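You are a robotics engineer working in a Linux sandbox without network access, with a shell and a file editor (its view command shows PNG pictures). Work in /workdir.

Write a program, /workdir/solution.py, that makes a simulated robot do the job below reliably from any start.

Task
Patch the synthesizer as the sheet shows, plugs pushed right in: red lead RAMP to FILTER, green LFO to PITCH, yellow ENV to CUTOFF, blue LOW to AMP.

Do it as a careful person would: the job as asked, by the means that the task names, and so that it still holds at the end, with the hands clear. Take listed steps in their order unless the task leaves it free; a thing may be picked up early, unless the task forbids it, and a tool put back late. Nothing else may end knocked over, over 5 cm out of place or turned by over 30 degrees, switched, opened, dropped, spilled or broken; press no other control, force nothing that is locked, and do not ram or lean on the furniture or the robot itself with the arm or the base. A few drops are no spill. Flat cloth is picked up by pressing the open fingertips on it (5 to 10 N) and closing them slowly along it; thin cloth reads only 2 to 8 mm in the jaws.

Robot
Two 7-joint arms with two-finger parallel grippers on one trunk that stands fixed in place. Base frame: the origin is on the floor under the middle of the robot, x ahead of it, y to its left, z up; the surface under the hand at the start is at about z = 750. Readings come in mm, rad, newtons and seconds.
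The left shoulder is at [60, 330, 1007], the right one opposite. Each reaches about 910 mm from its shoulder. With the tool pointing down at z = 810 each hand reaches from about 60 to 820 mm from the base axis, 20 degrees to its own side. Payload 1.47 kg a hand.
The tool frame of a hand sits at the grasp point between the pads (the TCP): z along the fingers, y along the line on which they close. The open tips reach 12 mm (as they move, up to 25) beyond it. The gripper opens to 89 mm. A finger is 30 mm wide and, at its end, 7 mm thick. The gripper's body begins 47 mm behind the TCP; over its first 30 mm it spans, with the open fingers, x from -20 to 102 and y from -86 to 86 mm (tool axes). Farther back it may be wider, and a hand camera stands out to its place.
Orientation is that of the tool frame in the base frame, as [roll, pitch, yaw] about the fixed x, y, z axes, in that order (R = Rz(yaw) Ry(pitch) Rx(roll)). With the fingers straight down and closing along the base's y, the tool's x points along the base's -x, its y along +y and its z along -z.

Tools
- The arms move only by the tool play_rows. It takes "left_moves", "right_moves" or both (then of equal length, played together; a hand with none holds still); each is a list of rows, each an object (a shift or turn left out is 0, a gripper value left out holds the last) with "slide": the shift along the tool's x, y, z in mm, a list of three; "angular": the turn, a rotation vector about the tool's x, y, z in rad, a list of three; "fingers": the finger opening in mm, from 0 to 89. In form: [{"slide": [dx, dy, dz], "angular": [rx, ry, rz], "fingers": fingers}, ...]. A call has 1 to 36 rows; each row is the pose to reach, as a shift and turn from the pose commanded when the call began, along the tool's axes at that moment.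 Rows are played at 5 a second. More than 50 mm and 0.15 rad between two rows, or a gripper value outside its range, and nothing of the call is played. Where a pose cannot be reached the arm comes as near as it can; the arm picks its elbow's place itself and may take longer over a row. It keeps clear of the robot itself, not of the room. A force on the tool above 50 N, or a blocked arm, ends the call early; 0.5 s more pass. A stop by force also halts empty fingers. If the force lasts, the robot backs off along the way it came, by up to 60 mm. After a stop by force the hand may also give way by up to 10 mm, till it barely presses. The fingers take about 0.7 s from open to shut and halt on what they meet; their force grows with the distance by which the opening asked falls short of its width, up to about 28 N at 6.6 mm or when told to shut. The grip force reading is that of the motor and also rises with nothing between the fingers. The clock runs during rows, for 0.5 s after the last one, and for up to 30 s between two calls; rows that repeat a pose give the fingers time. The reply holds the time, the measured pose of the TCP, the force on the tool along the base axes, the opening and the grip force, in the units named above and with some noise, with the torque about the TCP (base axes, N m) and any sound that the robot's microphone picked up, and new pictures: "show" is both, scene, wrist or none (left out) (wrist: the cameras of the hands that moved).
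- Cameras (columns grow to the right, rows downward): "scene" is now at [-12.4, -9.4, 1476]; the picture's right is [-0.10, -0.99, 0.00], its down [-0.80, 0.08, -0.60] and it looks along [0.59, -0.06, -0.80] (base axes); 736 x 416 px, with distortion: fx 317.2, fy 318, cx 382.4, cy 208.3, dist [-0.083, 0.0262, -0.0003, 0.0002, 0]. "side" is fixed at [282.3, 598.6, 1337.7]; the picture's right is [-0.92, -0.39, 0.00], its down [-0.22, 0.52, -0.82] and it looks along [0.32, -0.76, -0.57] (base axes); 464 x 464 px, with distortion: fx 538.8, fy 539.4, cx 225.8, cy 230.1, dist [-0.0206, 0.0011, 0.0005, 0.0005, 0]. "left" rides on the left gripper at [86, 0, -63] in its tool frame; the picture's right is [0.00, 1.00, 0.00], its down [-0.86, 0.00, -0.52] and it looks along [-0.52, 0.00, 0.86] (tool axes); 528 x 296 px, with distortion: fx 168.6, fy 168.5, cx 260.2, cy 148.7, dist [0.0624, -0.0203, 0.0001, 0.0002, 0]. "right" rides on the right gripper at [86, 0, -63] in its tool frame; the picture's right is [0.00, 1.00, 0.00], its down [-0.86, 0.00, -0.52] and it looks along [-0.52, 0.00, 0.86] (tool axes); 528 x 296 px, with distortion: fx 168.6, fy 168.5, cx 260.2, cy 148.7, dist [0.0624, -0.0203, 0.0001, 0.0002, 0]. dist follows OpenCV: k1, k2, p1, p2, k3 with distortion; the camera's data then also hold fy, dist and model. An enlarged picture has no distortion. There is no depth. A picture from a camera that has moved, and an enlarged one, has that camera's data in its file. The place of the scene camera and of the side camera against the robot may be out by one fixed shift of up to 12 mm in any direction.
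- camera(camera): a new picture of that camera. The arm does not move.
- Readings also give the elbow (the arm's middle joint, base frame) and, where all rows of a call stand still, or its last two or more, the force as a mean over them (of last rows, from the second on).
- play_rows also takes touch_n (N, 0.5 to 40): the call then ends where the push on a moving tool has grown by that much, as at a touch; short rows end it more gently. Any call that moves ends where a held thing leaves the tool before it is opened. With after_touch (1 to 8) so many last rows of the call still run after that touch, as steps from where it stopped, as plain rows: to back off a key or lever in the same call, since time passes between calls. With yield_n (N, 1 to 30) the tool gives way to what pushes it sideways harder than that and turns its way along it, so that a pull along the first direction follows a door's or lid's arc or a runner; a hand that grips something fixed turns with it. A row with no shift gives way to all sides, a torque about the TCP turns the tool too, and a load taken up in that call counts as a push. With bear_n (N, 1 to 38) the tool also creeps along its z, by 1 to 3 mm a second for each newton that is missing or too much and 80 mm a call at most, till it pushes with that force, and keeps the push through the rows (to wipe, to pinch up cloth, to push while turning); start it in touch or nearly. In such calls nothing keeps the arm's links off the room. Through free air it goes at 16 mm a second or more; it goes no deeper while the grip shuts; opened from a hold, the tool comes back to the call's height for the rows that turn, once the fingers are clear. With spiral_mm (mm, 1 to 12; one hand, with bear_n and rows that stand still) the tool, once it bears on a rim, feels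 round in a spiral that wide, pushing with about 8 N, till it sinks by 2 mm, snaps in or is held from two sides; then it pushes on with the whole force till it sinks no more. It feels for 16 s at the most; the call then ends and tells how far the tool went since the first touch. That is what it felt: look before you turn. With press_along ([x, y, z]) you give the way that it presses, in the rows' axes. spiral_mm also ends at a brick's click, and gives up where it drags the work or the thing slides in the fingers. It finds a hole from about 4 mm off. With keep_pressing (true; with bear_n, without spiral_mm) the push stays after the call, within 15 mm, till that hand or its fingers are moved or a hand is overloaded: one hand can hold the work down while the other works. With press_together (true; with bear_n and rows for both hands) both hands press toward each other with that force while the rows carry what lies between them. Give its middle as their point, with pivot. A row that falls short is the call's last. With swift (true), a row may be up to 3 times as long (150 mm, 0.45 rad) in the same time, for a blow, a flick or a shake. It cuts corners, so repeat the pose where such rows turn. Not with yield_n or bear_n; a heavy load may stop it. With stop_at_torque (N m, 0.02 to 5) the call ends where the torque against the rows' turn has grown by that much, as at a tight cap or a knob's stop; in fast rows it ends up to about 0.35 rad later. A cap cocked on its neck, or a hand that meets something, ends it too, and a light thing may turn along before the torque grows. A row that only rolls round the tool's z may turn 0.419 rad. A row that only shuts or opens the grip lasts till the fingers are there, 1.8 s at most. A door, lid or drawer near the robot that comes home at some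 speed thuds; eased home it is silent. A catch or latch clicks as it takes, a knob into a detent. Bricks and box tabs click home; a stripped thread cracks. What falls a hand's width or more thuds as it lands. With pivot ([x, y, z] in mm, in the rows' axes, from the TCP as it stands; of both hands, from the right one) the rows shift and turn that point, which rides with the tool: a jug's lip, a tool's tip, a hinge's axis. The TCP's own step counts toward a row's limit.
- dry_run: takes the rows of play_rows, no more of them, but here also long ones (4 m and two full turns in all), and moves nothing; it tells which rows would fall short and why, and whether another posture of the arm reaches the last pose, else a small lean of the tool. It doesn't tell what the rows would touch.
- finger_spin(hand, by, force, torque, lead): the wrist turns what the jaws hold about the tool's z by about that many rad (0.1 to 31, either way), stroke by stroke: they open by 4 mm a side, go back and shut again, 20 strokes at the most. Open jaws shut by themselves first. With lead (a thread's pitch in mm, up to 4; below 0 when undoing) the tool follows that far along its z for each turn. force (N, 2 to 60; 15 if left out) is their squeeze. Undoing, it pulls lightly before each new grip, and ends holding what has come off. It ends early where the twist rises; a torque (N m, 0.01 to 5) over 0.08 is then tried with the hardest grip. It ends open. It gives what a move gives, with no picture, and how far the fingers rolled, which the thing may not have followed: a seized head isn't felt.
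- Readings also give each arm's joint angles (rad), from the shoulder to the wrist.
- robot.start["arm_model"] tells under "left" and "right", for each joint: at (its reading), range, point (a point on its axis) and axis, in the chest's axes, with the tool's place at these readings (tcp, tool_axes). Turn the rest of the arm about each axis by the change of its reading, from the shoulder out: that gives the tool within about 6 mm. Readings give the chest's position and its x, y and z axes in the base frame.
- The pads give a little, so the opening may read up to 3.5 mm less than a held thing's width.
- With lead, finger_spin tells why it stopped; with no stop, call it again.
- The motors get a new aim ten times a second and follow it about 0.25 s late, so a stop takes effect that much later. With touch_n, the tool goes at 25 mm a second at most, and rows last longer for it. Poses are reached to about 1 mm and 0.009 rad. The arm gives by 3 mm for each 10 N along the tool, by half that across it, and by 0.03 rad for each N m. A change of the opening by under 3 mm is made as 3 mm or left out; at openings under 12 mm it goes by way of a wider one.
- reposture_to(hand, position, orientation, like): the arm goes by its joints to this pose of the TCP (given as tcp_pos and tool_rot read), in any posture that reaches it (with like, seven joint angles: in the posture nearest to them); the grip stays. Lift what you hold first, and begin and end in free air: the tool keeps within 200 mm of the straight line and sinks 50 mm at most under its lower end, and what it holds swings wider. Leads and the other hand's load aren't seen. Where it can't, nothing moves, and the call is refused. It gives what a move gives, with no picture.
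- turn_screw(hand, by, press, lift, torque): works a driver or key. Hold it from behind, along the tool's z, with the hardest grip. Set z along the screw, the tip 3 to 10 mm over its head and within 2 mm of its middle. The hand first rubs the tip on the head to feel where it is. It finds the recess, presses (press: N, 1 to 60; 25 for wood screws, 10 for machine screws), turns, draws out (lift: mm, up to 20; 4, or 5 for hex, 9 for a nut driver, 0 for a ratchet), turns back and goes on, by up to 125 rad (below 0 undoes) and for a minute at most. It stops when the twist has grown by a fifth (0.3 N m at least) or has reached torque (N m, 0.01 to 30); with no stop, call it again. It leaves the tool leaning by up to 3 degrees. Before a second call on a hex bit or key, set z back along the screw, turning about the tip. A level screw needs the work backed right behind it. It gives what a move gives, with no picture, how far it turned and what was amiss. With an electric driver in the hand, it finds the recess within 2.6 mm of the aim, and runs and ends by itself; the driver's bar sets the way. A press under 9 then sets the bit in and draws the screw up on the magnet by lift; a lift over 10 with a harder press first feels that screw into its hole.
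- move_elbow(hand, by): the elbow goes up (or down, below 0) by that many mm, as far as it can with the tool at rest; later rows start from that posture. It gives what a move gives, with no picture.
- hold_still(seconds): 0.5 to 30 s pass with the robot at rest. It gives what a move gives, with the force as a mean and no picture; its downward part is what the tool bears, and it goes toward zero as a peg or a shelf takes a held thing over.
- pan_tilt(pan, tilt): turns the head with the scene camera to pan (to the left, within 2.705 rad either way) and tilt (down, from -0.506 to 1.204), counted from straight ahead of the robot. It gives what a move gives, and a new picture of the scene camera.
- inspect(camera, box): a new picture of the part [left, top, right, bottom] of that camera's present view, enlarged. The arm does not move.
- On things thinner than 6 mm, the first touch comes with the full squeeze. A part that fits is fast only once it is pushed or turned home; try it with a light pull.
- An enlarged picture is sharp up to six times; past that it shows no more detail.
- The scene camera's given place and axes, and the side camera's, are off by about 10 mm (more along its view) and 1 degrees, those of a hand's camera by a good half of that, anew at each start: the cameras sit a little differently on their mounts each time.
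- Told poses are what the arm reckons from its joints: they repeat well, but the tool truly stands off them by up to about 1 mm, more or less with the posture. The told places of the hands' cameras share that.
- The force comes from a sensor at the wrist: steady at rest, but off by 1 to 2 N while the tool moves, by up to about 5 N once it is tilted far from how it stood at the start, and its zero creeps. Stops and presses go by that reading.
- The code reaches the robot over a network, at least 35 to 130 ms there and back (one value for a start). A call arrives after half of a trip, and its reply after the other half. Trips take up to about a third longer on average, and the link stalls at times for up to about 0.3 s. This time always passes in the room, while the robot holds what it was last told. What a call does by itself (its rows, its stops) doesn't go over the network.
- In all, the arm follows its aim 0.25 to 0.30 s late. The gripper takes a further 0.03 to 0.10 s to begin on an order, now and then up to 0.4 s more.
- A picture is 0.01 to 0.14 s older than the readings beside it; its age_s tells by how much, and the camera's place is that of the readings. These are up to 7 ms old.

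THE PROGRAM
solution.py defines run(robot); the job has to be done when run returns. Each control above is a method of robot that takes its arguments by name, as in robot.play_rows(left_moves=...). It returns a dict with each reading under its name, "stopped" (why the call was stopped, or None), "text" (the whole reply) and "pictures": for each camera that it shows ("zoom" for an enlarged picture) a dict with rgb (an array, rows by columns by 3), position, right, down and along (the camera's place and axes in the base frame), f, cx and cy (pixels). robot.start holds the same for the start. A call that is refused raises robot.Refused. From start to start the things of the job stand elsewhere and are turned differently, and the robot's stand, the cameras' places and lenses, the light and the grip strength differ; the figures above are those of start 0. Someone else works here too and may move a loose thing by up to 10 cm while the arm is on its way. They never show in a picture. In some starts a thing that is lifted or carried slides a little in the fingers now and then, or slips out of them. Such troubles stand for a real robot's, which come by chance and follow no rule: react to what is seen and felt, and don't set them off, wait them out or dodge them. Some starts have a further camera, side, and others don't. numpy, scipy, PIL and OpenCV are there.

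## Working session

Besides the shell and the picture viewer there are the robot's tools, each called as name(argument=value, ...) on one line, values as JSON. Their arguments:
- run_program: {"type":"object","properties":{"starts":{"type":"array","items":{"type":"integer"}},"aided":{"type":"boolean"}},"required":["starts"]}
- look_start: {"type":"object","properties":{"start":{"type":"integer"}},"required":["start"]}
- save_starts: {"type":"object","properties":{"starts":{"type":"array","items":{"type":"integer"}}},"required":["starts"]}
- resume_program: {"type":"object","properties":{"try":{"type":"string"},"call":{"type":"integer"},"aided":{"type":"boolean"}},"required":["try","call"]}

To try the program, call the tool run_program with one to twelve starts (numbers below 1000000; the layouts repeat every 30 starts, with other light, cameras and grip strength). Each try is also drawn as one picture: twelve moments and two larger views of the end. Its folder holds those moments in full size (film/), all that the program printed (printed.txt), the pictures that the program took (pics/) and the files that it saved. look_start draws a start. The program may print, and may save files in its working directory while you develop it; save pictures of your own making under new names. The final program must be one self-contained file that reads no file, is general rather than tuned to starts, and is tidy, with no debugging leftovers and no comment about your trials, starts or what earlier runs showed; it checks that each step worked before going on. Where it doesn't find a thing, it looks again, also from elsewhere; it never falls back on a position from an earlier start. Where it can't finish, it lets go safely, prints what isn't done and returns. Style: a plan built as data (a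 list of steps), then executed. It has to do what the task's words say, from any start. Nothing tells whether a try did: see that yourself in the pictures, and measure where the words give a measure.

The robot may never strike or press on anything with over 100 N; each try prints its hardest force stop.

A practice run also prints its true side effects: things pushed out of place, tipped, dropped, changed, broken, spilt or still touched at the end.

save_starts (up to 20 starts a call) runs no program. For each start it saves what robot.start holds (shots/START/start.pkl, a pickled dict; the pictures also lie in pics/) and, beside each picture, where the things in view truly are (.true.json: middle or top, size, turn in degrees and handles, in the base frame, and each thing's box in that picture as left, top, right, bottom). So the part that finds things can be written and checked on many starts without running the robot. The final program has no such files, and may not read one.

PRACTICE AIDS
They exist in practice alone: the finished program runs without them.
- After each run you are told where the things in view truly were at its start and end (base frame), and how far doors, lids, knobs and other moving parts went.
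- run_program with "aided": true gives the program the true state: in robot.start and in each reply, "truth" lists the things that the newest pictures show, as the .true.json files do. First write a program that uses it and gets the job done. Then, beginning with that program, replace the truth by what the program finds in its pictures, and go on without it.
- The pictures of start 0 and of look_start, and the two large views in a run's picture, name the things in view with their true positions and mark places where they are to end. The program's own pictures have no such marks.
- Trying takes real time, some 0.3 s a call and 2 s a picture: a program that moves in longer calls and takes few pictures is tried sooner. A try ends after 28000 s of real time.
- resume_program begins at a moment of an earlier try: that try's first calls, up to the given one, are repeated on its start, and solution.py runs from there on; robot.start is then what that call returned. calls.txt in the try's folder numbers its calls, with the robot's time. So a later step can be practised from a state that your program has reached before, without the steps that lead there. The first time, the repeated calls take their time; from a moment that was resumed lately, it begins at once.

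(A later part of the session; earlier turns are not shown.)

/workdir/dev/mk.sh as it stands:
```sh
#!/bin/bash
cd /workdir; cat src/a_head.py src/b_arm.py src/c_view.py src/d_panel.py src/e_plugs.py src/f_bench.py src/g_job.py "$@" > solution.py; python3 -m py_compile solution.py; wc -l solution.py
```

```bash
cd /workdir; cp tmp/final_047.py solution.py; d=$(ls -d runs/*_start1066 | tail -1); echo $d; cut -c1-230 $d/out.txt; grep unplug $d/calls.log | cut -c1-200
```

```text
runs/059_start1066
[0 0]   cal 0.72 [10, 9, 8, 9, 10, 8, 9]
[0 0]   cal 0.73 [10, 9, 8, 9, 9, 8, 9]
[0 0]   cal 0.42 [20, 18, 16, 17, 19, 18, 18]
[0 0] calibrated [631.8 -27.    8.4] 805.9 [array([ 0.2, -4.8, 20.7,  0.7,  0.5, -0.6]), array([ 7.4,  2.4,  6.3, -0.2,  0.4, -0. ]), array([ 2.3,  0.1, -9.5, -0.3, -0.5,  0.1])]
[2 15] survey [631.7 -27.    8.4] 0 r706,269,-38 r730,302,-37 g653,186,-14 g641,147,-16 y627,-238,1 y623,-196,-0 b490,-315,19 b478,-275,17
[2 15] ==  red FILTER RAMP
[2 15]   grasp left lean 3 (0.0, 28, 6.0) cost 1.0  [705.6 269.4 757.1] [ 7.8 -6.2  0. ] err along/across/z [ 1.  -0.   0.1] yaw -0 slope 0/0
[7 29]   grasp left lean 3 (0.0, 28, 6.0) cost 4.7  [704.1 270.7 756.9] [ 7.9 -6.2  0.1] err along/across/z [-1.   0.1 -0. ] yaw -0 slope 0/0
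[15 43]   shut 14.1 27.6 err along/across/z [-0.8 -0.  -0.1] yaw -0 slope 0/0 dz [0.  0.  0.3]
[19 64]   raised 4.0  [ 699.4  260.4 1208.1]
[24 75]   laid [414.2 133.  756.9]
[26 78]   carried az 22 [ 0.9  0.6  0.2  1.8 -1.6  1.6  2.5]
[27 78]   swivel 5 0.88
[28 78]   jack [ 0.2 -0.1  0. ]
[28 78]   hold err [0.1 0.6 0.7] tilt 1/0 
[32 93]   hole True [-0.8  1.  12.8]
[33 100]   *  99.6 push_home play_rows l [562.8, 2.0, 822.7] F[2.5, 0.3, 0.1] op 13.6 27.8 q[ 0.9  0.9  0.1  1.7 -1.7  1.6  2.6] {'touch_n': 28.0} snap row 30 (left hand): the force on the tool changed by as much as was asked; the
[36 109]   inserted
[41 119] survey [631.8 -27.    8.4] 1 r439,99,-10 g641,147,-16 g653,185,-13 y627,-238,1 y622,-196,1 b478,-275,17 b490,-315,19
[41 119] ==  red RAMP FILTER
[41 119]   no grasp
[49 142]   *  141.9 unplug play_rows l [578.2, 31.2, 884.9] F[-0.1, 0.5, -0.4] op 13.6 27.7 q[ 0.2  0.6 -0.1  1.9  1.6  1.4 -2.5] {'touch_n': 28.0} pop  
[50 148]   UNPLUGGED left False
[53 159]   raised 4.0  [ 466.5   42.7 1210. ]
[58 170]   laid [375.9 -19.1 756.9]
[64 184]   put down [385.5 113.8 782.3]
[69 194] survey [631.7 -27.    8.3] 0 r353,68,80 r360,137,-29 g641,147,-14 g653,185,-13 y627,-238,2 y623,-196,1 b490,-315,18 b478,-275,17
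[69 194] ==  red FILTER RAMP
[69 194]   grasp left lean 9 (0.0, 28, 6.0) cost 1.8  [353.3  68.2 757.2] [ 1.8  9.8 -0. ] err along/across/z [ 1.9 -1.1  0.2] yaw 1 slope -1/-0
[74 202]   grasp left lean 9 (0.0, 28, 6.0) cost 5.9  [351.4  66.5 756.9] [1.8 9.8 0. ] err along/across/z [-0.1  0.4 -0.1] yaw 0 slope -1/0
[82 216]   shut 13.6 27.6 err along/across/z [ 0.   0.4 -0.2] yaw 0 slope -1/0 dz [ 0.7 -0.1  0.5]
[86 237]   raised 4.0  [ 325.9  115.9 1205.4]
[91 249]   laid [395.  -80.3 756.9]
[93 252]   carried az -90 [ 0.4  0.5 -0.2  2.1  1.8  1.3 -2.5]
[94 252]   swivel 6 0.79
[95 252]   jack [-0.6 -0.6  0. ]
[95 252]   hold err [ 0.6  0.6 -1.6] tilt 4/0 
[99 263]   hole True [ 1.9 -0.4 19.1]
[100 271]   *  270.7 push_home play_rows l [575.3, 31.5, 826.7] F[0.3, -0.1, 0.7] op 13.6 27.8 q[ 0.3  0.8 -0.1  1.9  1.8  1.5 -2.7] {'bear_n': 25.0} snap row 4 (left hand): it sank and bears again, or is held from two sides; the 
[103 280]   inserted
[108 291] survey [631.7 -27.1   8.3] 1 r480,-18,-129 g641,147,-16 g653,185,-13 y627,-239,2 y623,-196,1 b490,-315,18 b478,-275,17
[108 291] ==  red RAMP FILTER
[108 291]   grasp left lean 9 (0.0, 28, 6.0) cost 0.1  [480.2 -17.8 757.3] [-6.3 -7.7 -0. ] err along/across/z [ 1.6 -0.1  0.3] yaw -179 slope 0/-0
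[113 298]   grasp left lean 9 (0.0, 28, 6.0) cost 4.0  [479.6 -17.8 756.9] [-6.4 -7.7  0. ] err along/across/z [ 1.2  0.5 -0.1] yaw -180 slope 0/0
[121 312]   shut 14.1 28.0 err along/across/z [ 1.1  0.5 -0.2] yaw 180 slope 0/0 dz [ 0.7 -0.6  0.2]
[125 322]   carried az -83 [ 0.   0.5  0.1  2.   1.7  1.2 -2.5]
[126 322]   swivel 1 0.65
[127 322]   jack [ 0.5 -0.5  0. ]
[127 322]   hold err [ 0.5  1.1 -0.6] tilt 1/0 
[130 332]   hole True [-0.2 -0.1 19.2]
[131 336]   *  336.2 push_home play_rows l [613.4, 84.0, 824.0] F[0.5, 0.1, 0.3] op 13.6 28.1 q[-0.1  0.8  0.1  1.9  1.8  1.4 -2.7] {'bear_n': 25.0} snap row 4 (left hand): it sank and bears again, or is held from two sides; the c
[134 346]   inserted
[139 356] survey [631.7 -27.    8.4] 2 g652,185,-12 g641,147,-15 y627,-238,2 y623,-196,-0 b490,-315,19 b478,-275,17
[139 356] !! The synthesizer is patched.
42 122.7 unplug reposture_to l [342.4, 212.0, 979.6] F[-0.1, 0.7, -0.1] op 23.5 0.1 q[ 0.5 -0.3 -0.5  2.4  0.5  1.5 -0.7]    
43 125.4 unplug reposture_to l [578.3, 63.2, 965.3] F[0.1, 0.6, 0.0] op 23.5 0.0 q[ 0.2  0.4 -0.1  1.9  1.6  1.4 -2.4]    
44 126.2 unplug play_rows l [577.8, 63.3, 965.1] F[0.0, 0.4, 0.1] op 23.5 0.1 q[ 0.2  0.4 -0.1  1.9  1.6  1.4 -2.4]    
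45 127.5 unplug play_rows l [577.8, 63.3, 965.0] F[-0.1, 0.4, 0.0] op 23.5 0.1 q[ 0.2  0.4 -0.1  1.9  1.6  1.4 -2.4]    
46 132.7 unplug play_rows l [578.2, 63.6, 854.1] F[0.1, 0.7, 0.1] op 23.5 0.1 q[ 0.2  0.7 -0.1  1.9  1.6  1.4 -2.6] {'touch_n': 4.0}   
47 134.9 unplug play_rows l [578.4, 30.9, 842.0] F[-0.1, 0.8, -0.1] op 23.5 0.0 q[ 0.2  0.7 -0.1  1.9  1.6  1.4 -2.6] {'touch_n': 4.0}   
48 136.7 unplug play_rows l [578.4, 30.9, 842.4] F[-0.1, -0.1, 1.3] op 13.6 28.0 q[ 0.2  0.7 -0.1  1.9  1.6  1.4 -2.6]    
49 141.9 unplug play_rows l [578.2, 31.2, 884.9] F[-0.1, 0.5, -0.4] op 13.6 27.7 q[ 0.2  0.6 -0.1  1.9  1.6  1.4 -2.5] {'touch_n': 28.0} pop  
50 147.5 unplug play_rows l [498.5, 20.7, 974.3] F[0.0, 0.4, -0.4] op 13.6 27.7 q[ 0.2  0.2 -0.   2.2  1.6  1.3 -2.4] {'touch_n': 4.0}   
```

```bash
cd /workdir; dev/mk.sh; cmp solution.py tmp/sol_057.py && echo clean; diff tmp/final_047.py solution.py; python3 -m pyflakes solution.py 2>/dev/null; rm -rf tmp/src_057; cp -r src tmp/src_057
```

```text
1854 solution.py
clean
1028c1028
< PAD_START = 5.0  # from the plug's shoulder to the pads
---
> PAD_START, PAD_HIGH = 5.0, 17.0  # from the plug's shoulder to the pads: as a rule, and at the barrel's far end
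1031c1031
< HOLDS = [(lean, PAD_START, cost) for lean, cost in LEANS.items()] + list(product((0, 180), (-20.0, 17.0), (3.0,)))
---
> HOLDS = [(lean, PAD_START, cost) for lean, cost in LEANS.items()] + list(product((0, 180), (-20.0, PAD_HIGH), (3.0,)))
1438a1439,1454
>     def ways_to_seated(self, move, front):
>         """The hand for a seated plug, its chains of poses there, their costs, and whether they grip it as a rule.
> 
>         If a loose plug lies in the way, the fingers pass above it. Failing that, loose plugs get new tries.
>         """
>         for start in (PAD_START, PAD_HIGH):
>             costs, seats = self.seats(plug_in_hand(9 * DEG, 6.0, start), move)
>             costs = costs + self.across_cord(seats, self.bench.socket(move.jack).shoulder + 200 * front)
>             chains = [[(pos + way_out(rot) + lift * UP, rot) for lift in (110, 0)] + [(pos, rot)]
>                       for _, (pos, rot) in seats]
>             efforts = [min([np.inf, *(costs + hand.efforts(chains, self.boxes(hand)))]) for hand in self.hands]
>             if min(efforts) < np.inf:
>                 return self.hands[np.argmin(efforts)], chains, costs, start == PAD_START
>         self.misses.clear()
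>         raise Trouble(f"there is no room for the fingers round the plug in {move.jack}")
> 
1440c1456
<         """Pull a plug out of its jack and bring it before the synthesizer; give the hand."""
---
>         """Pull a plug out and bring it before the synthesizer; give the hand, and whether it can go on to a jack."""
1443,1447c1459
<         costs, seats = self.seats(plug_in_hand(9 * DEG, 6.0, PAD_START), move)
<         costs = costs + self.across_cord(seats, plug.shoulder + 200 * front)
<         chains = [[(pos + way_out(rot) + lift * UP, rot) for lift in (110, 0)] + [(pos, rot)]
<                   for _, (pos, rot) in seats]
<         hand = min(self.hands, key=lambda hand: min([np.inf, *(costs + hand.efforts(chains, self.boxes(hand)))]))
---
>         hand, chains, costs, direct = self.ways_to_seated(move, front)
1468c1480
<         return hand
---
>         return hand, direct
1778c1790
<             return self.unplug(move), move, False
---
>             return self.unplug(move)[0], move, False
1787c1799,1800
<         return self.unplug(move), move, True
---
>         hand, direct = self.unplug(move)
>         return hand, move, direct
```

run_program(starts=[1074,1075,1076,1077,1078,1096], aided=false)

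```text
start 1074: the program ran to its end; ended at 938 s after 402 calls; force stops 0; side effects: none; picture: runs/060_start1074/film.png
truly, at the start (base frame, mm): red patch lead middle [725.0, 110.0, 753.0]; red plug middle [604.0, 162.0, 757.0], turned 76.0 degrees; red plug middle [594.0, 121.0, 757.0], turned 76.0 degrees; green patch lead middle [527.0, -102.0, 753.0]; green plug middle [403.0, -58.0, 757.0], turned 79.0 degrees; green plug middle [395.0, -99.0, 757.0], turned 79.0 degrees; yellow patch lead middle [549.0, -256.0, 753.0]; yellow plug middle [420.0, -282.0, 757.0], turned 110.0 degrees; yellow plug middle [435.0, -321.0, 757.0], turned 110.0 degrees; blue patch lead middle [705.0, -398.0, 753.0]; blue plug middle [590.0, -372.0, 757.0], turned 86.0 degrees; blue plug middle [587.0, -413.0, 757.0], turned 86.0 degrees; synthesizer tune knob middle [642.0, -36.0, 814.0], turned to 135.0 degrees (shut 0.0, open 270.0); synthesizer speed knob middle [643.0, -92.0, 814.0], turned to 135.0 degrees (shut 0.0, open 270.0); synthesizer level knob middle [646.0, -204.0, 814.0], turned to 135.0 degrees (shut 0.0, open 270.0); synthesizer decay knob middle [645.0, -148.0, 814.0], turned to 135.0 degrees (shut 0.0, open 270.0)
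truly, at the end (base frame, mm): red patch lead middle [607.0, -103.0, 878.0]; red plug middle [585.0, -31.0, 813.0], turned -77.0 degrees; red plug middle [538.0, -77.0, 813.0], turned 9.0 degrees; green patch lead middle [594.0, -78.0, 925.0]; green plug middle [537.0, -32.0, 813.0], turned -5.0 degrees; green plug middle [587.0, -121.0, 813.0], turned 130.0 degrees; yellow patch lead middle [559.0, -100.0, 893.0]; yellow plug middle [588.0, -166.0, 813.0], turned 116.0 degrees; yellow plug middle [540.0, -167.0, 813.0], turned -175.0 degrees; blue patch lead middle [565.0, -163.0, 899.0]; blue plug middle [589.0, -211.0, 813.0], turned 119.0 degrees; blue plug middle [541.0, -212.0, 813.0], turned -164.0 degrees
truly, parts that move: synthesizer tune knob turns from 0 (shut) to 270 (open) degrees: 135 at the start, 135 to 135 on the way, 135 at the end; synthesizer speed knob turns from 0 (shut) to 270 (open) degrees: 135 at the start, 135 to 135 on the way, 135 at the end; synthesizer level knob turns from 0 (shut) to 270 (open) degrees: 135 at the start, 135 to 135 on the way, 135 at the end; synthesizer decay knob turns from 0 (shut) to 270 (open) degrees: 135 at the start, 135 to 135 on the way, 135 at the end
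push a green plug into PITCH: the right hand cannot reach its goal
The synthesizer is patched.

start 1075: the program ran to its end; ended at 849 s after 596 calls; force stops 0; side effects: yellow patch a on the floor; yellow patch b on the floor; picture: runs/060_start1075/film.png
truly, at the start (base frame, mm): red patch lead middle [829.0, 370.0, 753.0]; red plug middle [698.0, 387.0, 757.0], turned 92.0 degrees; red plug middle [700.0, 345.0, 757.0], turned 92.0 degrees; green patch lead middle [774.0, 280.0, 753.0]; green plug middle [643.0, 272.0, 757.0], turned 103.0 degrees; green plug middle [652.0, 231.0, 757.0], turned 103.0 degrees; yellow patch lead middle [775.0, -118.0, 753.0]; yellow plug middle [659.0, -94.0, 757.0], turned 79.0 degrees; yellow plug middle [651.0, -135.0, 757.0], turned 79.0 degrees; blue patch lead middle [604.0, -158.0, 753.0]; blue plug middle [481.0, -107.0, 757.0], turned 81.0 degrees; blue plug middle [475.0, -149.0, 757.0], turned 81.0 degrees; synthesizer tune knob middle [691.0, 148.0, 814.0], turned to 135.0 degrees (shut 0.0, open 270.0); synthesizer speed knob middle [690.0, 92.0, 814.0], turned to 135.0 degrees (shut 0.0, open 270.0); patch synthesizer middle [634.0, 65.0, 779.0], turned -90.0 degrees; synthesizer level knob middle [689.0, -20.0, 814.0], turned to 135.0 degrees (shut 0.0, open 270.0)
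truly, at the end (base frame, mm): red patch lead middle [668.0, 98.0, 887.0]; red plug middle [586.0, 110.0, 813.0], turned 115.0 degrees; red plug middle [635.0, 155.0, 813.0], turned 102.0 degrees; green patch lead middle [666.0, 119.0, 909.0]; green plug middle [587.0, 155.0, 813.0], turned 20.0 degrees; green plug middle [634.0, 65.0, 813.0], turned 147.0 degrees; yellow patch lead middle [379.0, 170.0, 5.0]; yellow plug middle [505.0, 53.0, 7.0], turned -141.0 degrees; blue patch lead middle [604.0, -158.0, 753.0]; blue plug middle [481.0, -107.0, 757.0], turned 81.0 degrees; blue plug middle [475.0, -149.0, 757.0], turned 81.0 degrees
truly, parts that move: synthesizer tune knob turns from 0 (shut) to 270 (open) degrees: 135 at the start, 135 to 135 on the way, 135 at the end; synthesizer speed knob turns from 0 (shut) to 270 (open) degrees: 135 at the start, 135 to 135 on the way, 135 at the end; synthesizer level knob turns from 0 (shut) to 270 (open) degrees: 135 at the start, 135 to 135 on the way, 135 at the end; synthesizer decay knob turns from 0 (shut) to 270 (open) degrees: 135 at the start, 135 to 135 on the way, 135 at the end
push a yellow plug into CUTOFF: the lead slipped out of the right hand
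push a yellow plug into CUTOFF: no loose yellow plug is to be seen
push a yellow plug into CUTOFF: no loose yellow plug is to be seen
push a yellow plug into CUTOFF: no loose yellow plug is to be seen
push a yellow plug into CUTOFF: no loose yellow plug is to be seen
push a yellow plug into CUTOFF: no loose yellow plug is to be seen
push a yellow plug into CUTOFF: no loose yellow plug is to be seen
push a yellow plug into CUTOFF: no loose yellow plug is to be seen
push a yellow plug into CUTOFF: no loose yellow plug is to be seen
push a yellow plug into CUTOFF: no loose yellow plug is to be seen
push a yellow plug into CUTOFF: no loose yellow plug is to be seen
push a yellow plug into CUTOFF: no loose yellow plug is to be seen
push a yellow plug into CUTOFF: no loose yellow plug is to be seen
push a yellow plug into CUTOFF: no loose yellow plug is to be seen
push a yellow plug into CUTOFF: no loose yellow plug is to be seen
push a yellow plug into CUTOFF: no loose yellow plug is to be seen
Not done: push a yellow plug into CUTOFF; push a yellow plug into ENV; push a blue plug into AMP; push a blue plug into LOW

start 1076: the program ran to its end; ended at 740 s after 322 calls; force stops 0; side effects: none; picture: runs/060_start1076/film.png
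truly, at the start (base frame, mm): red patch lead middle [584.0, 290.0, 753.0]; red plug middle [453.0, 280.0, 757.0], turned 103.0 degrees; red plug middle [463.0, 240.0, 757.0], turned 103.0 degrees; green patch lead middle [724.0, 113.0, 753.0]; green plug middle [615.0, 184.0, 757.0], turned 63.0 degrees; green plug middle [596.0, 147.0, 757.0], turned 63.0 degrees; yellow patch lead middle [576.0, -236.0, 753.0]; yellow plug middle [452.0, -190.0, 757.0], turned 79.0 degrees; yellow plug middle [444.0, -231.0, 757.0], turned 79.0 degrees; blue patch lead middle [520.0, -339.0, 753.0]; blue plug middle [400.0, -285.0, 757.0], turned 75.0 degrees; blue plug middle [389.0, -325.0, 757.0], turned 75.0 degrees; synthesizer tune knob middle [586.0, 60.0, 814.0], turned to 135.0 degrees (shut 0.0, open 270.0); synthesizer level knob middle [584.0, -108.0, 814.0], turned to 135.0 degrees (shut 0.0, open 270.0); synthesizer speed knob middle [585.0, 4.0, 814.0], turned to 135.0 degrees (shut 0.0, open 270.0); patch synthesizer middle [529.0, -23.0, 779.0], turned -91.0 degrees
truly, at the end (base frame, mm): red patch lead middle [564.0, 19.0, 884.0]; red plug middle [481.0, 22.0, 813.0], turned -12.0 degrees; red plug middle [530.0, 67.0, 813.0], turned 109.0 degrees; green patch lead middle [565.0, 7.0, 881.0]; green plug middle [482.0, 67.0, 813.0], turned -9.0 degrees; green plug middle [529.0, -23.0, 813.0], turned 161.0 degrees; yellow patch lead middle [507.0, 0.0, 888.0]; yellow plug middle [528.0, -68.0, 813.0], turned 119.0 degrees; yellow plug middle [480.0, -68.0, 813.0], turned -175.0 degrees; blue patch lead middle [505.0, -44.0, 892.0]; blue plug middle [480.0, -113.0, 813.0], turned -170.0 degrees; blue plug middle [527.0, -114.0, 813.0], turned -143.0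 degrees
truly, parts that move: synthesizer tune knob turns from 0 (shut) to 270 (open) degrees: 135 at the start, 135 to 135 on the way, 135 at the end; synthesizer level knob turns from 0 (shut) to 270 (open) degrees: 135 at the start, 135 to 135 on the way, 135 at the end; synthesizer speed knob turns from 0 (shut) to 270 (open) degrees: 135 at the start, 135 to 135 on the way, 135 at the end; synthesizer decay knob turns from 0 (shut) to 270 (open) degrees: 135 at the start, 135 to 135 on the way, 135 at the end
The synthesizer is patched.

start 1077: the program ran to its end; ended at 716 s after 318 calls; force stops 0; side effects: none; picture: runs/060_start1077/film.png
truly, at the start (base frame, mm): red patch lead middle [494.0, 162.0, 753.0]; red plug middle [379.0, 97.0, 757.0], turned 129.0 degrees; red plug middle [406.0, 64.0, 757.0], turned 129.0 degrees; green patch lead middle [674.0, 151.0, 753.0]; green plug middle [542.0, 149.0, 757.0], turned 100.0 degrees; green plug middle [549.0, 108.0, 757.0], turned 100.0 degrees; yellow patch lead middle [618.0, -268.0, 753.0]; yellow plug middle [488.0, -244.0, 757.0], turned 89.0 degrees; yellow plug middle [487.0, -286.0, 757.0], turned 89.0 degrees; blue patch lead middle [538.0, -327.0, 753.0]; blue plug middle [406.0, -353.0, 757.0], turned 123.0 degrees; blue plug middle [429.0, -389.0, 757.0], turned 123.0 degrees; synthesizer level knob middle [628.0, -153.0, 814.0], turned to 135.0 degrees (shut 0.0, open 270.0); synthesizer tune knob middle [604.0, 13.0, 814.0], turned to 135.0 degrees (shut 0.0, open 270.0); synthesizer decay knob middle [620.0, -98.0, 814.0], turned to 135.0 degrees (shut 0.0, open 270.0); patch synthesizer middle [561.0, -78.0, 779.0], turned -82.0 degrees
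truly, at the end (base frame, mm): red patch lead middle [586.0, -28.0, 895.0]; red plug middle [507.0, -40.0, 813.0], turned 2.0 degrees; red plug middle [548.0, 11.0, 813.0], turned 48.0 degrees; green patch lead middle [593.0, -43.0, 882.0]; green plug middle [501.0, 5.0, 813.0], turned -4.0 degrees; green plug middle [561.0, -78.0, 813.0], turned 173.0 degrees; yellow patch lead middle [546.0, -59.0, 892.0]; yellow plug middle [520.0, -129.0, 813.0], turned 169.0 degrees; yellow plug middle [567.0, -122.0, 813.0], turned -90.0 degrees; blue patch lead middle [561.0, -105.0, 891.0]; blue plug middle [573.0, -167.0, 813.0], turned 107.0 degrees; blue plug middle [526.0, -174.0, 813.0], turned -173.0 degrees
truly, parts that move: synthesizer level knob turns from 0 (shut) to 270 (open) degrees: 135 at the start, 135 to 135 on the way, 135 at the end; synthesizer tune knob turns from 0 (shut) to 270 (open) degrees: 135 at the start, 135 to 135 on the way, 135 at the end; synthesizer decay knob turns from 0 (shut) to 270 (open) degrees: 135 at the start, 135 to 135 on the way, 135 at the end; synthesizer speed knob turns from 0 (shut) to 270 (open) degrees: 135 at the start, 135 to 135 on the way, 135 at the end
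The synthesizer is patched.

start 1078: the program ran to its end; ended at 1013 s after 433 calls; force stops 0; side effects: none; picture: runs/060_start1078/film.png
truly, at the start (base frame, mm): red patch lead middle [725.0, 268.0, 753.0]; red plug middle [599.0, 305.0, 757.0], turned 83.0 degrees; red plug middle [594.0, 263.0, 757.0], turned 83.0 degrees; green patch lead middle [659.0, 84.0, 753.0]; green plug middle [560.0, 171.0, 757.0], turned 58.0 degrees; green plug middle [538.0, 136.0, 758.0], turned 58.0 degrees; yellow patch lead middle [569.0, -204.0, 753.0]; yellow plug middle [446.0, -158.0, 757.0], turned 78.0 degrees; yellow plug middle [437.0, -199.0, 757.0], turned 78.0 degrees; blue patch lead middle [724.0, -291.0, 753.0]; blue plug middle [613.0, -332.0, 757.0], turned 122.0 degrees; blue plug middle [635.0, -367.0, 757.0], turned 122.0 degrees; synthesizer level knob middle [686.0, -119.0, 814.0], turned to 135.0 degrees (shut 0.0, open 270.0); synthesizer decay knob middle [685.0, -63.0, 814.0], turned to 135.0 degrees (shut 0.0, open 270.0); patch synthesizer middle [628.0, -36.0, 779.0], turned -89.0 degrees; synthesizer tune knob middle [682.0, 49.0, 814.0], turned to 135.0 degrees (shut 0.0, open 270.0)
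truly, at the end (base frame, mm): red patch lead middle [652.0, -15.0, 886.0]; red plug middle [626.0, 52.0, 813.0], turned -57.0 degrees; red plug middle [580.0, 6.0, 813.0], turned 0.0 degrees; green patch lead middle [575.0, 21.0, 827.0]; green plug middle [578.0, 51.0, 813.0], turned 26.0 degrees; green plug middle [629.0, -38.0, 813.0], turned -131.0 degrees; yellow patch lead middle [614.0, -16.0, 889.0]; yellow plug middle [583.0, -84.0, 813.0], turned -176.0 degrees; yellow plug middle [630.0, -83.0, 813.0], turned -104.0 degrees; blue patch lead middle [584.0, -73.0, 886.0]; blue plug middle [632.0, -127.0, 813.0], turned 96.0 degrees; blue plug middle [584.0, -129.0, 813.0], turned -178.0 degrees
truly, parts that move: synthesizer level knob turns from 0 (shut) to 270 (open) degrees: 135 at the start, 135 to 135 on the way, 135 at the end; synthesizer decay knob turns from 0 (shut) to 270 (open) degrees: 135 at the start, 135 to 135 on the way, 135 at the end; synthesizer tune knob turns from 0 (shut) to 270 (open) degrees: 135 at the start, 135 to 135 on the way, 135 at the end; synthesizer speed knob turns from 0 (shut) to 270 (open) degrees: 135 at the start, 135 to 135 on the way, 135 at the end
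push a green plug into PITCH: the cord is caught
The synthesizer is patched.

start 1096: the program ran to its end; ended at 817 s after 357 calls; force stops 0; side effects: none; picture: runs/060_start1096/film.png
truly, at the start (base frame, mm): red patch lead middle [824.0, 201.0, 753.0]; red plug middle [736.0, 298.0, 757.0], turned 52.0 degrees; red plug middle [710.0, 266.0, 757.0], turned 52.0 degrees; green patch lead middle [775.0, 126.0, 753.0]; green plug middle [657.0, 184.0, 757.0], turned 73.0 degrees; green plug middle [644.0, 144.0, 757.0], turned 73.0 degrees; yellow patch lead middle [757.0, -214.0, 753.0]; yellow plug middle [626.0, -200.0, 757.0], turned 93.0 degrees; yellow plug middle [628.0, -242.0, 757.0], turned 94.0 degrees; blue patch lead middle [611.0, -258.0, 753.0]; blue plug middle [480.0, -275.0, 757.0], turned 107.0 degrees; blue plug middle [492.0, -316.0, 757.0], turned 107.0 degrees; synthesizer level knob middle [699.0, -104.0, 814.0], turned to 135.0 degrees (shut 0.0, open 270.0); synthesizer decay knob middle [691.0, -48.0, 814.0], turned to 135.0 degrees (shut 0.0, open 270.0); patch synthesizer middle [632.0, -28.0, 779.0], turned -82.0 degrees; synthesizer speed knob middle [683.0, 7.0, 814.0], turned to 135.0 degrees (shut 0.0, open 270.0)
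truly, at the end (base frame, mm): red patch lead middle [664.0, 6.0, 861.0]; red plug middle [619.0, 61.0, 813.0], turned -34.0 degrees; red plug middle [578.0, 9.0, 813.0], turned 113.0 degrees; green patch lead middle [660.0, 32.0, 897.0]; green plug middle [572.0, 54.0, 813.0], turned 16.0 degrees; green plug middle [632.0, -28.0, 813.0], turned 170.0 degrees; yellow patch lead middle [635.0, -12.0, 886.0]; yellow plug middle [591.0, -80.0, 813.0], turned 164.0 degrees; yellow plug middle [638.0, -73.0, 813.0], turned -85.0 degrees; blue patch lead middle [634.0, -53.0, 888.0]; blue plug middle [597.0, -124.0, 813.0], turned -176.0 degrees; blue plug middle [645.0, -118.0, 813.0], turned -103.0 degrees
truly, parts that move: synthesizer level knob turns from 0 (shut) to 270 (open) degrees: 135 at the start, 135 to 135 on the way, 135 at the end; synthesizer decay knob turns from 0 (shut) to 270 (open) degrees: 135 at the start, 135 to 135 on the way, 135 at the end; synthesizer speed knob turns from 0 (shut) to 270 (open) degrees: 135 at the start, 135 to 135 on the way, 135 at the end; synthesizer tune knob turns from 0 (shut) to 270 (open) degrees: 135 at the start, 135 to 135 on the way, 135 at the end
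push a yellow plug into CUTOFF: a finger came down on something beside the plug
push a yellow plug into CUTOFF: the lead slipped out of the right hand
The synthesizer is patched.
```

View /workdir/runs/060_start1075/film.png

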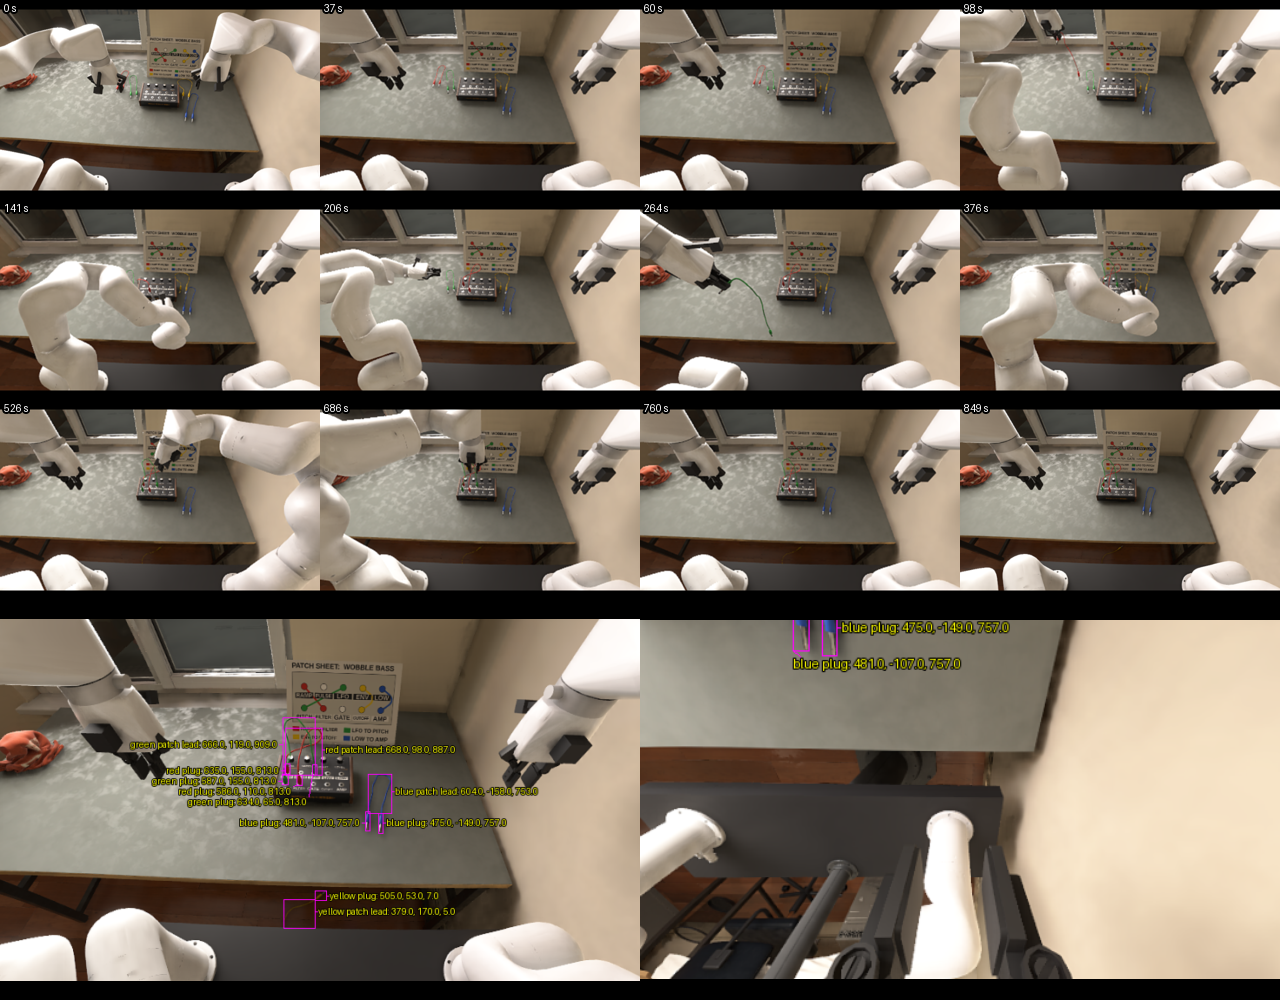

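```bash
cd /workdir; awk 'NR>165 && NR<235{printf "%s:%s:%s  ", $1,$2,$4; if (NR%7==0) print ""}' runs/060_start1075/calls.txt; echo; ls runs/060_start1075/film; ls runs/060_start1075/pics | grep png | sort -n | sed -n 34,52p | tr '\n' ' '; echo; grep -h "laid" runs/04[3-8]*/out.txt | sed -E 's/.*laid \[ *//' | awk '{print $1}' | sort -n | awk '{a[NR]=$1} END{print NR, a[1], a[int(NR/4)], a[int(NR/2)], a[NR]}'; grep -h "left the tool" runs/0[2-5]*/calls.log | awk '{print $3, $4}' | sort | uniq -c
```

```text
166:350.5:inspect  167:353.5:play_rows  168:354.7:play_rows  
169:357.7:play_rows  170:362.6:play_rows  171:366.2:play_rows  172:367.8:play_rows  173:369.6:play_rows  174:375.8:play_rows  175:381.8:play_rows  
176:384.6:reposture_to  177:385.4:play_rows  178:385.5:inspect  179:386.0:inspect  180:390.1:reposture_to  181:390.9:play_rows  182:390.9:inspect  
183:392.3:play_rows  184:392.4:inspect  185:394.1:play_rows  186:395.6:play_rows  187:398.9:play_rows  188:399.0:inspect  189:400.8:play_rows  
190:404.2:play_rows  191:405.2:play_rows  192:407.0:play_rows  193:412.6:play_rows  194:417.9:play_rows  195:423.1:play_rows  196:427.5:play_rows  
197:430.7:reposture_to  198:431.5:play_rows  199:433.7:play_rows  200:434.9:play_rows  201:436.6:play_rows  202:439.0:reposture_to  203:439.8:play_rows  
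204:439.9:inspect  205:440.4:inspect  206:443.3:reposture_to  207:444.9:play_rows  208:445.0:inspect  209:447.5:reposture_to  210:449.1:play_rows  
211:451.2:reposture_to  212:452.0:play_rows  213:452.1:inspect  214:454.0:reposture_to  215:454.8:play_rows  216:456.6:reposture_to  217:457.4:play_rows  
218:457.5:inspect  219:459.5:reposture_to  220:460.3:play_rows  221:461.5:reposture_to  222:462.3:play_rows  223:462.4:inspect  224:463.6:reposture_to  
225:464.4:play_rows  226:465.8:reposture_to  227:466.6:play_rows  228:466.6:inspect  229:468.2:reposture_to  230:469.0:play_rows  231:469.0:inspect  
232:469.5:inspect  233:472.0:reposture_to  234:472.8:play_rows  
00_0s.png
01_37s.png
02_60s.png
03_98s.png
04_141s.png
05_206s.png
06_264s.png
07_376s.png
08_526s.png
09_686s.png
10_760s.png
11_849s.png
164_zoom.png 179_zoom.png 180_zoom.png 184_zoom.png 186_zoom.png 190_zoom.png 200_zoom.png 201_zoom.png 215_zoom.png 216_zoom.png 219_zoom.png 221_zoom.png 226_zoom.png 243_zoom.png 244_zoom.png 247_zoom.png 253_zoom.png 258_zoom.png 263_zoom.png 
73 285.5 339.1 399.3 439.4
      3 carry reposture_to
      3 find_hole play_rows
      2 lay_out reposture_to
      2 push_home play_rows
      1 put_down play_rows
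      1 put_down reposture_to
      1 raise_lead play_rows
```

run_program(starts=[1079,1080,1081,1082,1083,1084], aided=false)

```text
start 1079: the program ran to its end; ended at 713 s after 315 calls; force stops 0; side effects: none; picture: runs/061_start1079/film.png
truly, at the start (base frame, mm): red patch lead middle [672.0, 294.0, 753.0]; red plug middle [544.0, 262.0, 757.0], turned 114.0 degrees; red plug middle [561.0, 223.0, 757.0], turned 114.0 degrees; green patch lead middle [619.0, 119.0, 753.0]; green plug middle [494.0, 124.0, 757.0], turned 85.0 degrees; green plug middle [490.0, 83.0, 757.0], turned 85.0 degrees; yellow patch lead middle [672.0, -194.0, 753.0]; yellow plug middle [539.0, -186.0, 757.0], turned 106.0 degrees; yellow plug middle [550.0, -227.0, 757.0], turned 106.0 degrees; blue patch lead middle [753.0, -332.0, 753.0]; blue plug middle [623.0, -312.0, 757.0], turned 91.0 degrees; blue plug middle [623.0, -354.0, 757.0], turned 91.0 degrees; synthesizer tune knob middle [749.0, 43.0, 814.0], turned to 135.0 degrees (shut 0.0, open 270.0); patch synthesizer middle [687.0, -37.0, 779.0], turned -94.0 degrees; synthesizer speed knob middle [745.0, -13.0, 814.0], turned to 135.0 degrees (shut 0.0, open 270.0); synthesizer decay knob middle [741.0, -69.0, 814.0], turned to 135.0 degrees (shut 0.0, open 270.0)
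truly, at the end (base frame, mm): red patch lead middle [707.0, -20.0, 891.0]; red plug middle [643.0, 11.0, 813.0], turned 16.0 degrees; red plug middle [694.0, 53.0, 813.0], turned 54.0 degrees; green patch lead middle [729.0, 24.0, 877.0]; green plug middle [646.0, 56.0, 813.0], turned 17.0 degrees; green plug middle [688.0, -37.0, 813.0], turned 161.0 degrees; yellow patch lead middle [670.0, -14.0, 889.0]; yellow plug middle [684.0, -82.0, 813.0], turned 96.0 degrees; yellow plug middle [636.0, -78.0, 813.0], turned -173.0 degrees; blue patch lead middle [662.0, -58.0, 891.0]; blue plug middle [681.0, -127.0, 813.0], turned 116.0 degrees; blue plug middle [633.0, -123.0, 813.0], turned 178.0 degrees
truly, parts that move: synthesizer tune knob turns from 0 (shut) to 270 (open) degrees: 135 at the start, 135 to 135 on the way, 135 at the end; synthesizer speed knob turns from 0 (shut) to 270 (open) degrees: 135 at the start, 135 to 135 on the way, 135 at the end; synthesizer decay knob turns from 0 (shut) to 270 (open) degrees: 135 at the start, 135 to 135 on the way, 135 at the end; synthesizer level knob turns from 0 (shut) to 270 (open) degrees: 135 at the start, 135 to 135 on the way, 135 at the end
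The synthesizer is patched.

start 1080: the program ran to its end; ended at 779 s after 327 calls; force stops 0; side effects: none; picture: runs/061_start1080/film.png
truly, at the start (base frame, mm): red patch lead middle [630.0, 198.0, 753.0]; red plug middle [500.0, 211.0, 757.0], turned 94.0 degrees; red plug middle [502.0, 170.0, 757.0], turned 94.0 degrees; green patch lead middle [491.0, 71.0, 753.0]; green plug middle [379.0, 50.0, 757.0], turned 89.0 degrees; green plug middle [378.0, 8.0, 757.0], turned 89.0 degrees; yellow patch lead middle [658.0, -267.0, 753.0]; yellow plug middle [530.0, -249.0, 757.0], turned 90.0 degrees; yellow plug middle [530.0, -291.0, 757.0], turned 90.0 degrees; blue patch lead middle [694.0, -401.0, 753.0]; blue plug middle [571.0, -355.0, 757.0], turned 78.0 degrees; blue plug middle [562.0, -396.0, 757.0], turned 79.0 degrees; synthesizer level knob middle [581.0, -176.0, 814.0], turned to 135.0 degrees (shut 0.0, open 270.0); synthesizer decay knob middle [581.0, -120.0, 814.0], turned to 135.0 degrees (shut 0.0, open 270.0); patch synthesizer middle [525.0, -92.0, 779.0], turned -90.0 degrees; synthesizer tune knob middle [580.0, -8.0, 814.0], turned to 135.0 degrees (shut 0.0, open 270.0)
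truly, at the end (base frame, mm): red patch lead middle [535.0, -74.0, 902.0]; red plug middle [477.0, -47.0, 813.0], turned 11.0 degrees; red plug middle [524.0, -2.0, 813.0], turned 43.0 degrees; green patch lead middle [546.0, -40.0, 882.0]; green plug middle [476.0, -2.0, 813.0], turned -1.0 degrees; green plug middle [525.0, -92.0, 813.0], turned 168.0 degrees; yellow patch lead middle [489.0, -75.0, 893.0]; yellow plug middle [525.0, -137.0, 813.0], turned 128.0 degrees; yellow plug middle [477.0, -137.0, 813.0], turned -168.0 degrees; blue patch lead middle [512.0, -121.0, 900.0]; blue plug middle [477.0, -182.0, 813.0], turned -163.0 degrees; blue plug middle [525.0, -182.0, 813.0], turned -86.0 degrees; synthesizer level knob middle [581.0, -176.0, 814.0], turned to 135.0 degrees (shut 0.0, open 270.0)
truly, parts that move: synthesizer level knob turns from 0 (shut) to 270 (open) degrees: 135 at the start, 135 to 135 on the way, 135 at the end; synthesizer decay knob turns from 0 (shut) to 270 (open) degrees: 135 at the start, 135 to 135 on the way, 135 at the end; synthesizer tune knob turns from 0 (shut) to 270 (open) degrees: 135 at the start, 135 to 135 on the way, 135 at the end; synthesizer speed knob turns from 0 (shut) to 270 (open) degrees: 135 at the start, 135 to 135 on the way, 135 at the end
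The synthesizer is patched.

start 1081: the program ran to its end; ended at 750 s after 322 calls; force stops 0; side effects: none; picture: runs/061_start1081/film.png
truly, at the start (base frame, mm): red patch lead middle [504.0, 188.0, 753.0]; red plug middle [387.0, 127.0, 757.0], turned 127.0 degrees; red plug middle [412.0, 94.0, 757.0], turned 127.0 degrees; green patch lead middle [766.0, 59.0, 753.0]; green plug middle [637.0, 87.0, 757.0], turned 87.0 degrees; green plug middle [635.0, 45.0, 757.0], turned 87.0 degrees; yellow patch lead middle [513.0, -323.0, 753.0]; yellow plug middle [399.0, -257.0, 757.0], turned 69.0 degrees; yellow plug middle [384.0, -296.0, 757.0], turned 69.0 degrees; blue patch lead middle [647.0, -471.0, 753.0]; blue plug middle [527.0, -416.0, 757.0], turned 74.0 degrees; blue plug middle [516.0, -456.0, 757.0], turned 74.0 degrees; synthesizer tune knob middle [592.0, -54.0, 814.0], turned to 135.0 degrees (shut 0.0, open 270.0); synthesizer speed knob middle [594.0, -110.0, 814.0], turned to 135.0 degrees (shut 0.0, open 270.0); synthesizer level knob middle [597.0, -221.0, 814.0], turned to 135.0 degrees (shut 0.0, open 270.0); synthesizer decay knob middle [596.0, -166.0, 814.0], turned to 135.0 degrees (shut 0.0, open 270.0)
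truly, at the end (base frame, mm): red patch lead middle [557.0, -115.0, 897.0]; red plug middle [536.0, -49.0, 813.0], turned -92.0 degrees; red plug middle [490.0, -96.0, 813.0], turned -6.0 degrees; green patch lead middle [536.0, -99.0, 931.0]; green plug middle [539.0, -139.0, 813.0], turned 5.0 degrees; green plug middle [488.0, -51.0, 813.0], turned -16.0 degrees; yellow patch lead middle [494.0, -124.0, 897.0]; yellow plug middle [540.0, -184.0, 813.0], turned 121.0 degrees; yellow plug middle [492.0, -186.0, 813.0], turned -160.0 degrees; blue patch lead middle [527.0, -167.0, 897.0]; blue plug middle [494.0, -231.0, 813.0], turned -172.0 degrees; blue plug middle [542.0, -229.0, 813.0], turned -70.0 degrees; synthesizer level knob middle [597.0, -221.0, 814.0], turned to 135.0 degrees (shut 0.0, open 270.0); synthesizer decay knob middle [596.0, -166.0, 814.0], turned to 135.0 degrees (shut 0.0, open 270.0)
truly, parts that move: synthesizer tune knob turns from 0 (shut) to 270 (open) degrees: 135 at the start, 135 to 135 on the way, 135 at the end; synthesizer speed knob turns from 0 (shut) to 270 (open) degrees: 135 at the start, 135 to 135 on the way, 135 at the end; synthesizer level knob turns from 0 (shut) to 270 (open) degrees: 135 at the start, 135 to 135 on the way, 135 at the end; synthesizer decay knob turns from 0 (shut) to 270 (open) degrees: 135 at the start, 135 to 135 on the way, 135 at the end
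The synthesizer is patched.

start 1082: the program ran to its end; ended at 784 s after 339 calls; force stops 0; side effects: none; picture: runs/061_start1082/film.png
truly, at the start (base frame, mm): red patch lead middle [563.0, 264.0, 753.0]; red plug middle [431.0, 262.0, 757.0], turned 101.0 degrees; red plug middle [439.0, 220.0, 757.0], turned 101.0 degrees; green patch lead middle [769.0, 203.0, 753.0]; green plug middle [644.0, 242.0, 757.0], turned 82.0 degrees; green plug middle [638.0, 201.0, 757.0], turned 82.0 degrees; yellow patch lead middle [728.0, -166.0, 761.0]; yellow plug middle [598.0, -143.0, 757.0], turned 93.0 degrees; yellow plug middle [601.0, -187.0, 757.0], turned 94.0 degrees; blue patch lead middle [584.0, -158.0, 753.0]; blue plug middle [463.0, -208.0, 757.0], turned 122.0 degrees; blue plug middle [485.0, -244.0, 757.0], turned 122.0 degrees; synthesizer tune knob middle [666.0, 104.0, 814.0], turned to 135.0 degrees (shut 0.0, open 270.0); patch synthesizer middle [609.0, 20.0, 779.0], turned -91.0 degrees; synthesizer speed knob middle [666.0, 48.0, 814.0], turned to 135.0 degrees (shut 0.0, open 270.0); synthesizer decay knob middle [665.0, -8.0, 814.0], turned to 135.0 degrees (shut 0.0, open 270.0)
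truly, at the end (base frame, mm): red patch lead middle [641.0, 74.0, 905.0]; red plug middle [562.0, 66.0, 813.0], turned -1.0 degrees; red plug middle [611.0, 110.0, 813.0], turned 42.0 degrees; green patch lead middle [639.0, 62.0, 906.0]; green plug middle [563.0, 111.0, 813.0], turned -3.0 degrees; green plug middle [609.0, 20.0, 813.0], turned 148.0 degrees; yellow patch lead middle [581.0, 43.0, 890.0]; yellow plug middle [609.0, -25.0, 813.0], turned 111.0 degrees; yellow plug middle [561.0, -24.0, 813.0], turned -173.0 degrees; blue patch lead middle [599.0, -2.0, 889.0]; blue plug middle [608.0, -70.0, 813.0], turned 158.0 degrees; blue plug middle [560.0, -69.0, 813.0], turned -168.0 degrees
truly, parts that move: synthesizer tune knob turns from 0 (shut) to 270 (open) degrees: 135 at the start, 135 to 135 on the way, 135 at the end; synthesizer speed knob turns from 0 (shut) to 270 (open) degrees: 135 at the start, 135 to 135 on the way, 135 at the end; synthesizer decay knob turns from 0 (shut) to 270 (open) degrees: 135 at the start, 135 to 135 on the way, 135 at the end; synthesizer level knob turns from 0 (shut) to 270 (open) degrees: 135 at the start, 135 to 135 on the way, 135 at the end
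The synthesizer is patched.

start 1083: the program ran to its end; ended at 798 s after 340 calls; force stops 0; side effects: none; picture: runs/061_start1083/film.png
truly, at the start (base frame, mm): red patch lead middle [575.0, 212.0, 753.0]; red plug middle [445.0, 235.0, 757.0], turned 89.0 degrees; red plug middle [445.0, 193.0, 757.0], turned 89.0 degrees; green patch lead middle [593.0, 127.0, 753.0]; green plug middle [475.0, 151.0, 757.0], turned 72.0 degrees; green plug middle [462.0, 111.0, 757.0], turned 72.0 degrees; yellow patch lead middle [563.0, -115.0, 753.0]; yellow plug middle [444.0, -172.0, 757.0], turned 124.0 degrees; yellow plug middle [467.0, -206.0, 757.0], turned 124.0 degrees; blue patch lead middle [596.0, -297.0, 753.0]; blue plug middle [469.0, -264.0, 757.0], turned 85.0 degrees; blue plug middle [465.0, -306.0, 757.0], turned 85.0 degrees; synthesizer tune knob middle [670.0, 54.0, 814.0], turned to 135.0 degrees (shut 0.0, open 270.0); synthesizer speed knob middle [666.0, -2.0, 814.0], turned to 135.0 degrees (shut 0.0, open 270.0); patch synthesizer middle [608.0, -25.0, 779.0], turned -94.0 degrees; synthesizer decay knob middle [662.0, -58.0, 814.0], turned to 135.0 degrees (shut 0.0, open 270.0)
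truly, at the end (base frame, mm): red patch lead middle [624.0, -14.0, 867.0]; red plug middle [563.0, 25.0, 813.0], turned -7.0 degrees; red plug middle [614.0, 66.0, 813.0], turned 45.0 degrees; green patch lead middle [645.0, 15.0, 904.0]; green plug middle [607.0, -24.0, 813.0], turned -36.0 degrees; green plug middle [566.0, 69.0, 813.0], turned -4.0 degrees; yellow patch lead middle [601.0, -16.0, 909.0]; yellow plug middle [604.0, -69.0, 813.0], turned 128.0 degrees; yellow plug middle [556.0, -65.0, 813.0], turned -173.0 degrees; blue patch lead middle [611.0, -55.0, 889.0]; blue plug middle [552.0, -110.0, 813.0], turned -167.0 degrees; blue plug middle [600.0, -114.0, 813.0], turned -105.0 degrees
truly, parts that move: synthesizer tune knob turns from 0 (shut) to 270 (open) degrees: 135 at the start, 135 to 135 on the way, 135 at the end; synthesizer speed knob turns from 0 (shut) to 270 (open) degrees: 135 at the start, 135 to 135 on the way, 135 at the end; synthesizer decay knob turns from 0 (shut) to 270 (open) degrees: 135 at the start, 135 to 135 on the way, 135 at the end; synthesizer level knob turns from 0 (shut) to 270 (open) degrees: 135 at the start, 135 to 135 on the way, 135 at the end
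The synthesizer is patched.

start 1084: the program ran to its end; ended at 760 s after 338 calls; force stops 0; side effects: none; picture: runs/061_start1084/film.png
truly, at the start (base frame, mm): red patch lead middle [608.0, 323.0, 753.0]; red plug middle [476.0, 315.0, 757.0], turned 103.0 degrees; red plug middle [486.0, 274.0, 757.0], turned 103.0 degrees; green patch lead middle [615.0, 201.0, 753.0]; green plug middle [486.0, 227.0, 757.0], turned 88.0 degrees; green plug middle [484.0, 185.0, 757.0], turned 88.0 degrees; yellow patch lead middle [661.0, -166.0, 753.0]; yellow plug middle [536.0, -146.0, 757.0], turned 88.0 degrees; yellow plug middle [534.0, -188.0, 757.0], turned 88.0 degrees; blue patch lead middle [520.0, -304.0, 753.0]; blue plug middle [410.0, -232.0, 757.0], turned 66.0 degrees; blue plug middle [393.0, -270.0, 757.0], turned 66.0 degrees; synthesizer level knob middle [595.0, -70.0, 814.0], turned to 135.0 degrees (shut 0.0, open 270.0); synthesizer tune knob middle [615.0, 97.0, 814.0], turned to 135.0 degrees (shut 0.0, open 270.0); synthesizer decay knob middle [602.0, -14.0, 814.0], turned to 135.0 degrees (shut 0.0, open 270.0); patch synthesizer middle [549.0, 20.0, 779.0], turned -97.0 degrees
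truly, at the end (base frame, mm): red patch lead middle [579.0, 38.0, 872.0]; red plug middle [560.0, 110.0, 813.0], turned -48.0 degrees; red plug middle [507.0, 70.0, 813.0], turned -13.0 degrees; green patch lead middle [591.0, 72.0, 901.0]; green plug middle [512.0, 115.0, 813.0], turned -3.0 degrees; green plug middle [549.0, 20.0, 813.0], turned 156.0 degrees; yellow patch lead middle [512.0, 41.0, 889.0]; yellow plug middle [544.0, -24.0, 813.0], turned 124.0 degrees; yellow plug middle [497.0, -19.0, 813.0], turned -165.0 degrees; blue patch lead middle [536.0, -2.0, 888.0]; blue plug middle [491.0, -64.0, 813.0], turned -172.0 degrees; blue plug middle [539.0, -69.0, 813.0], turned -98.0 degrees
truly, parts that move: synthesizer level knob turns from 0 (shut) to 270 (open) degrees: 135 at the start, 135 to 135 on the way, 135 at the end; synthesizer tune knob turns from 0 (shut) to 270 (open) degrees: 135 at the start, 135 to 135 on the way, 135 at the end; synthesizer decay knob turns from 0 (shut) to 270 (open) degrees: 135 at the start, 135 to 135 on the way, 135 at the end; synthesizer speed knob turns from 0 (shut) to 270 (open) degrees: 135 at the start, 135 to 135 on the way, 135 at the end
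push a red plug into RAMP: the fingers shut to 0.0 mm, which is not a plug's barrel
The synthesizer is patched.
```

```bash
cd /workdir; cmp solution.py tmp/sol_057.py && cmp solution.py runs/060_start1074/solution.py && echo "final file unchanged"
```

```text
final file unchanged
```

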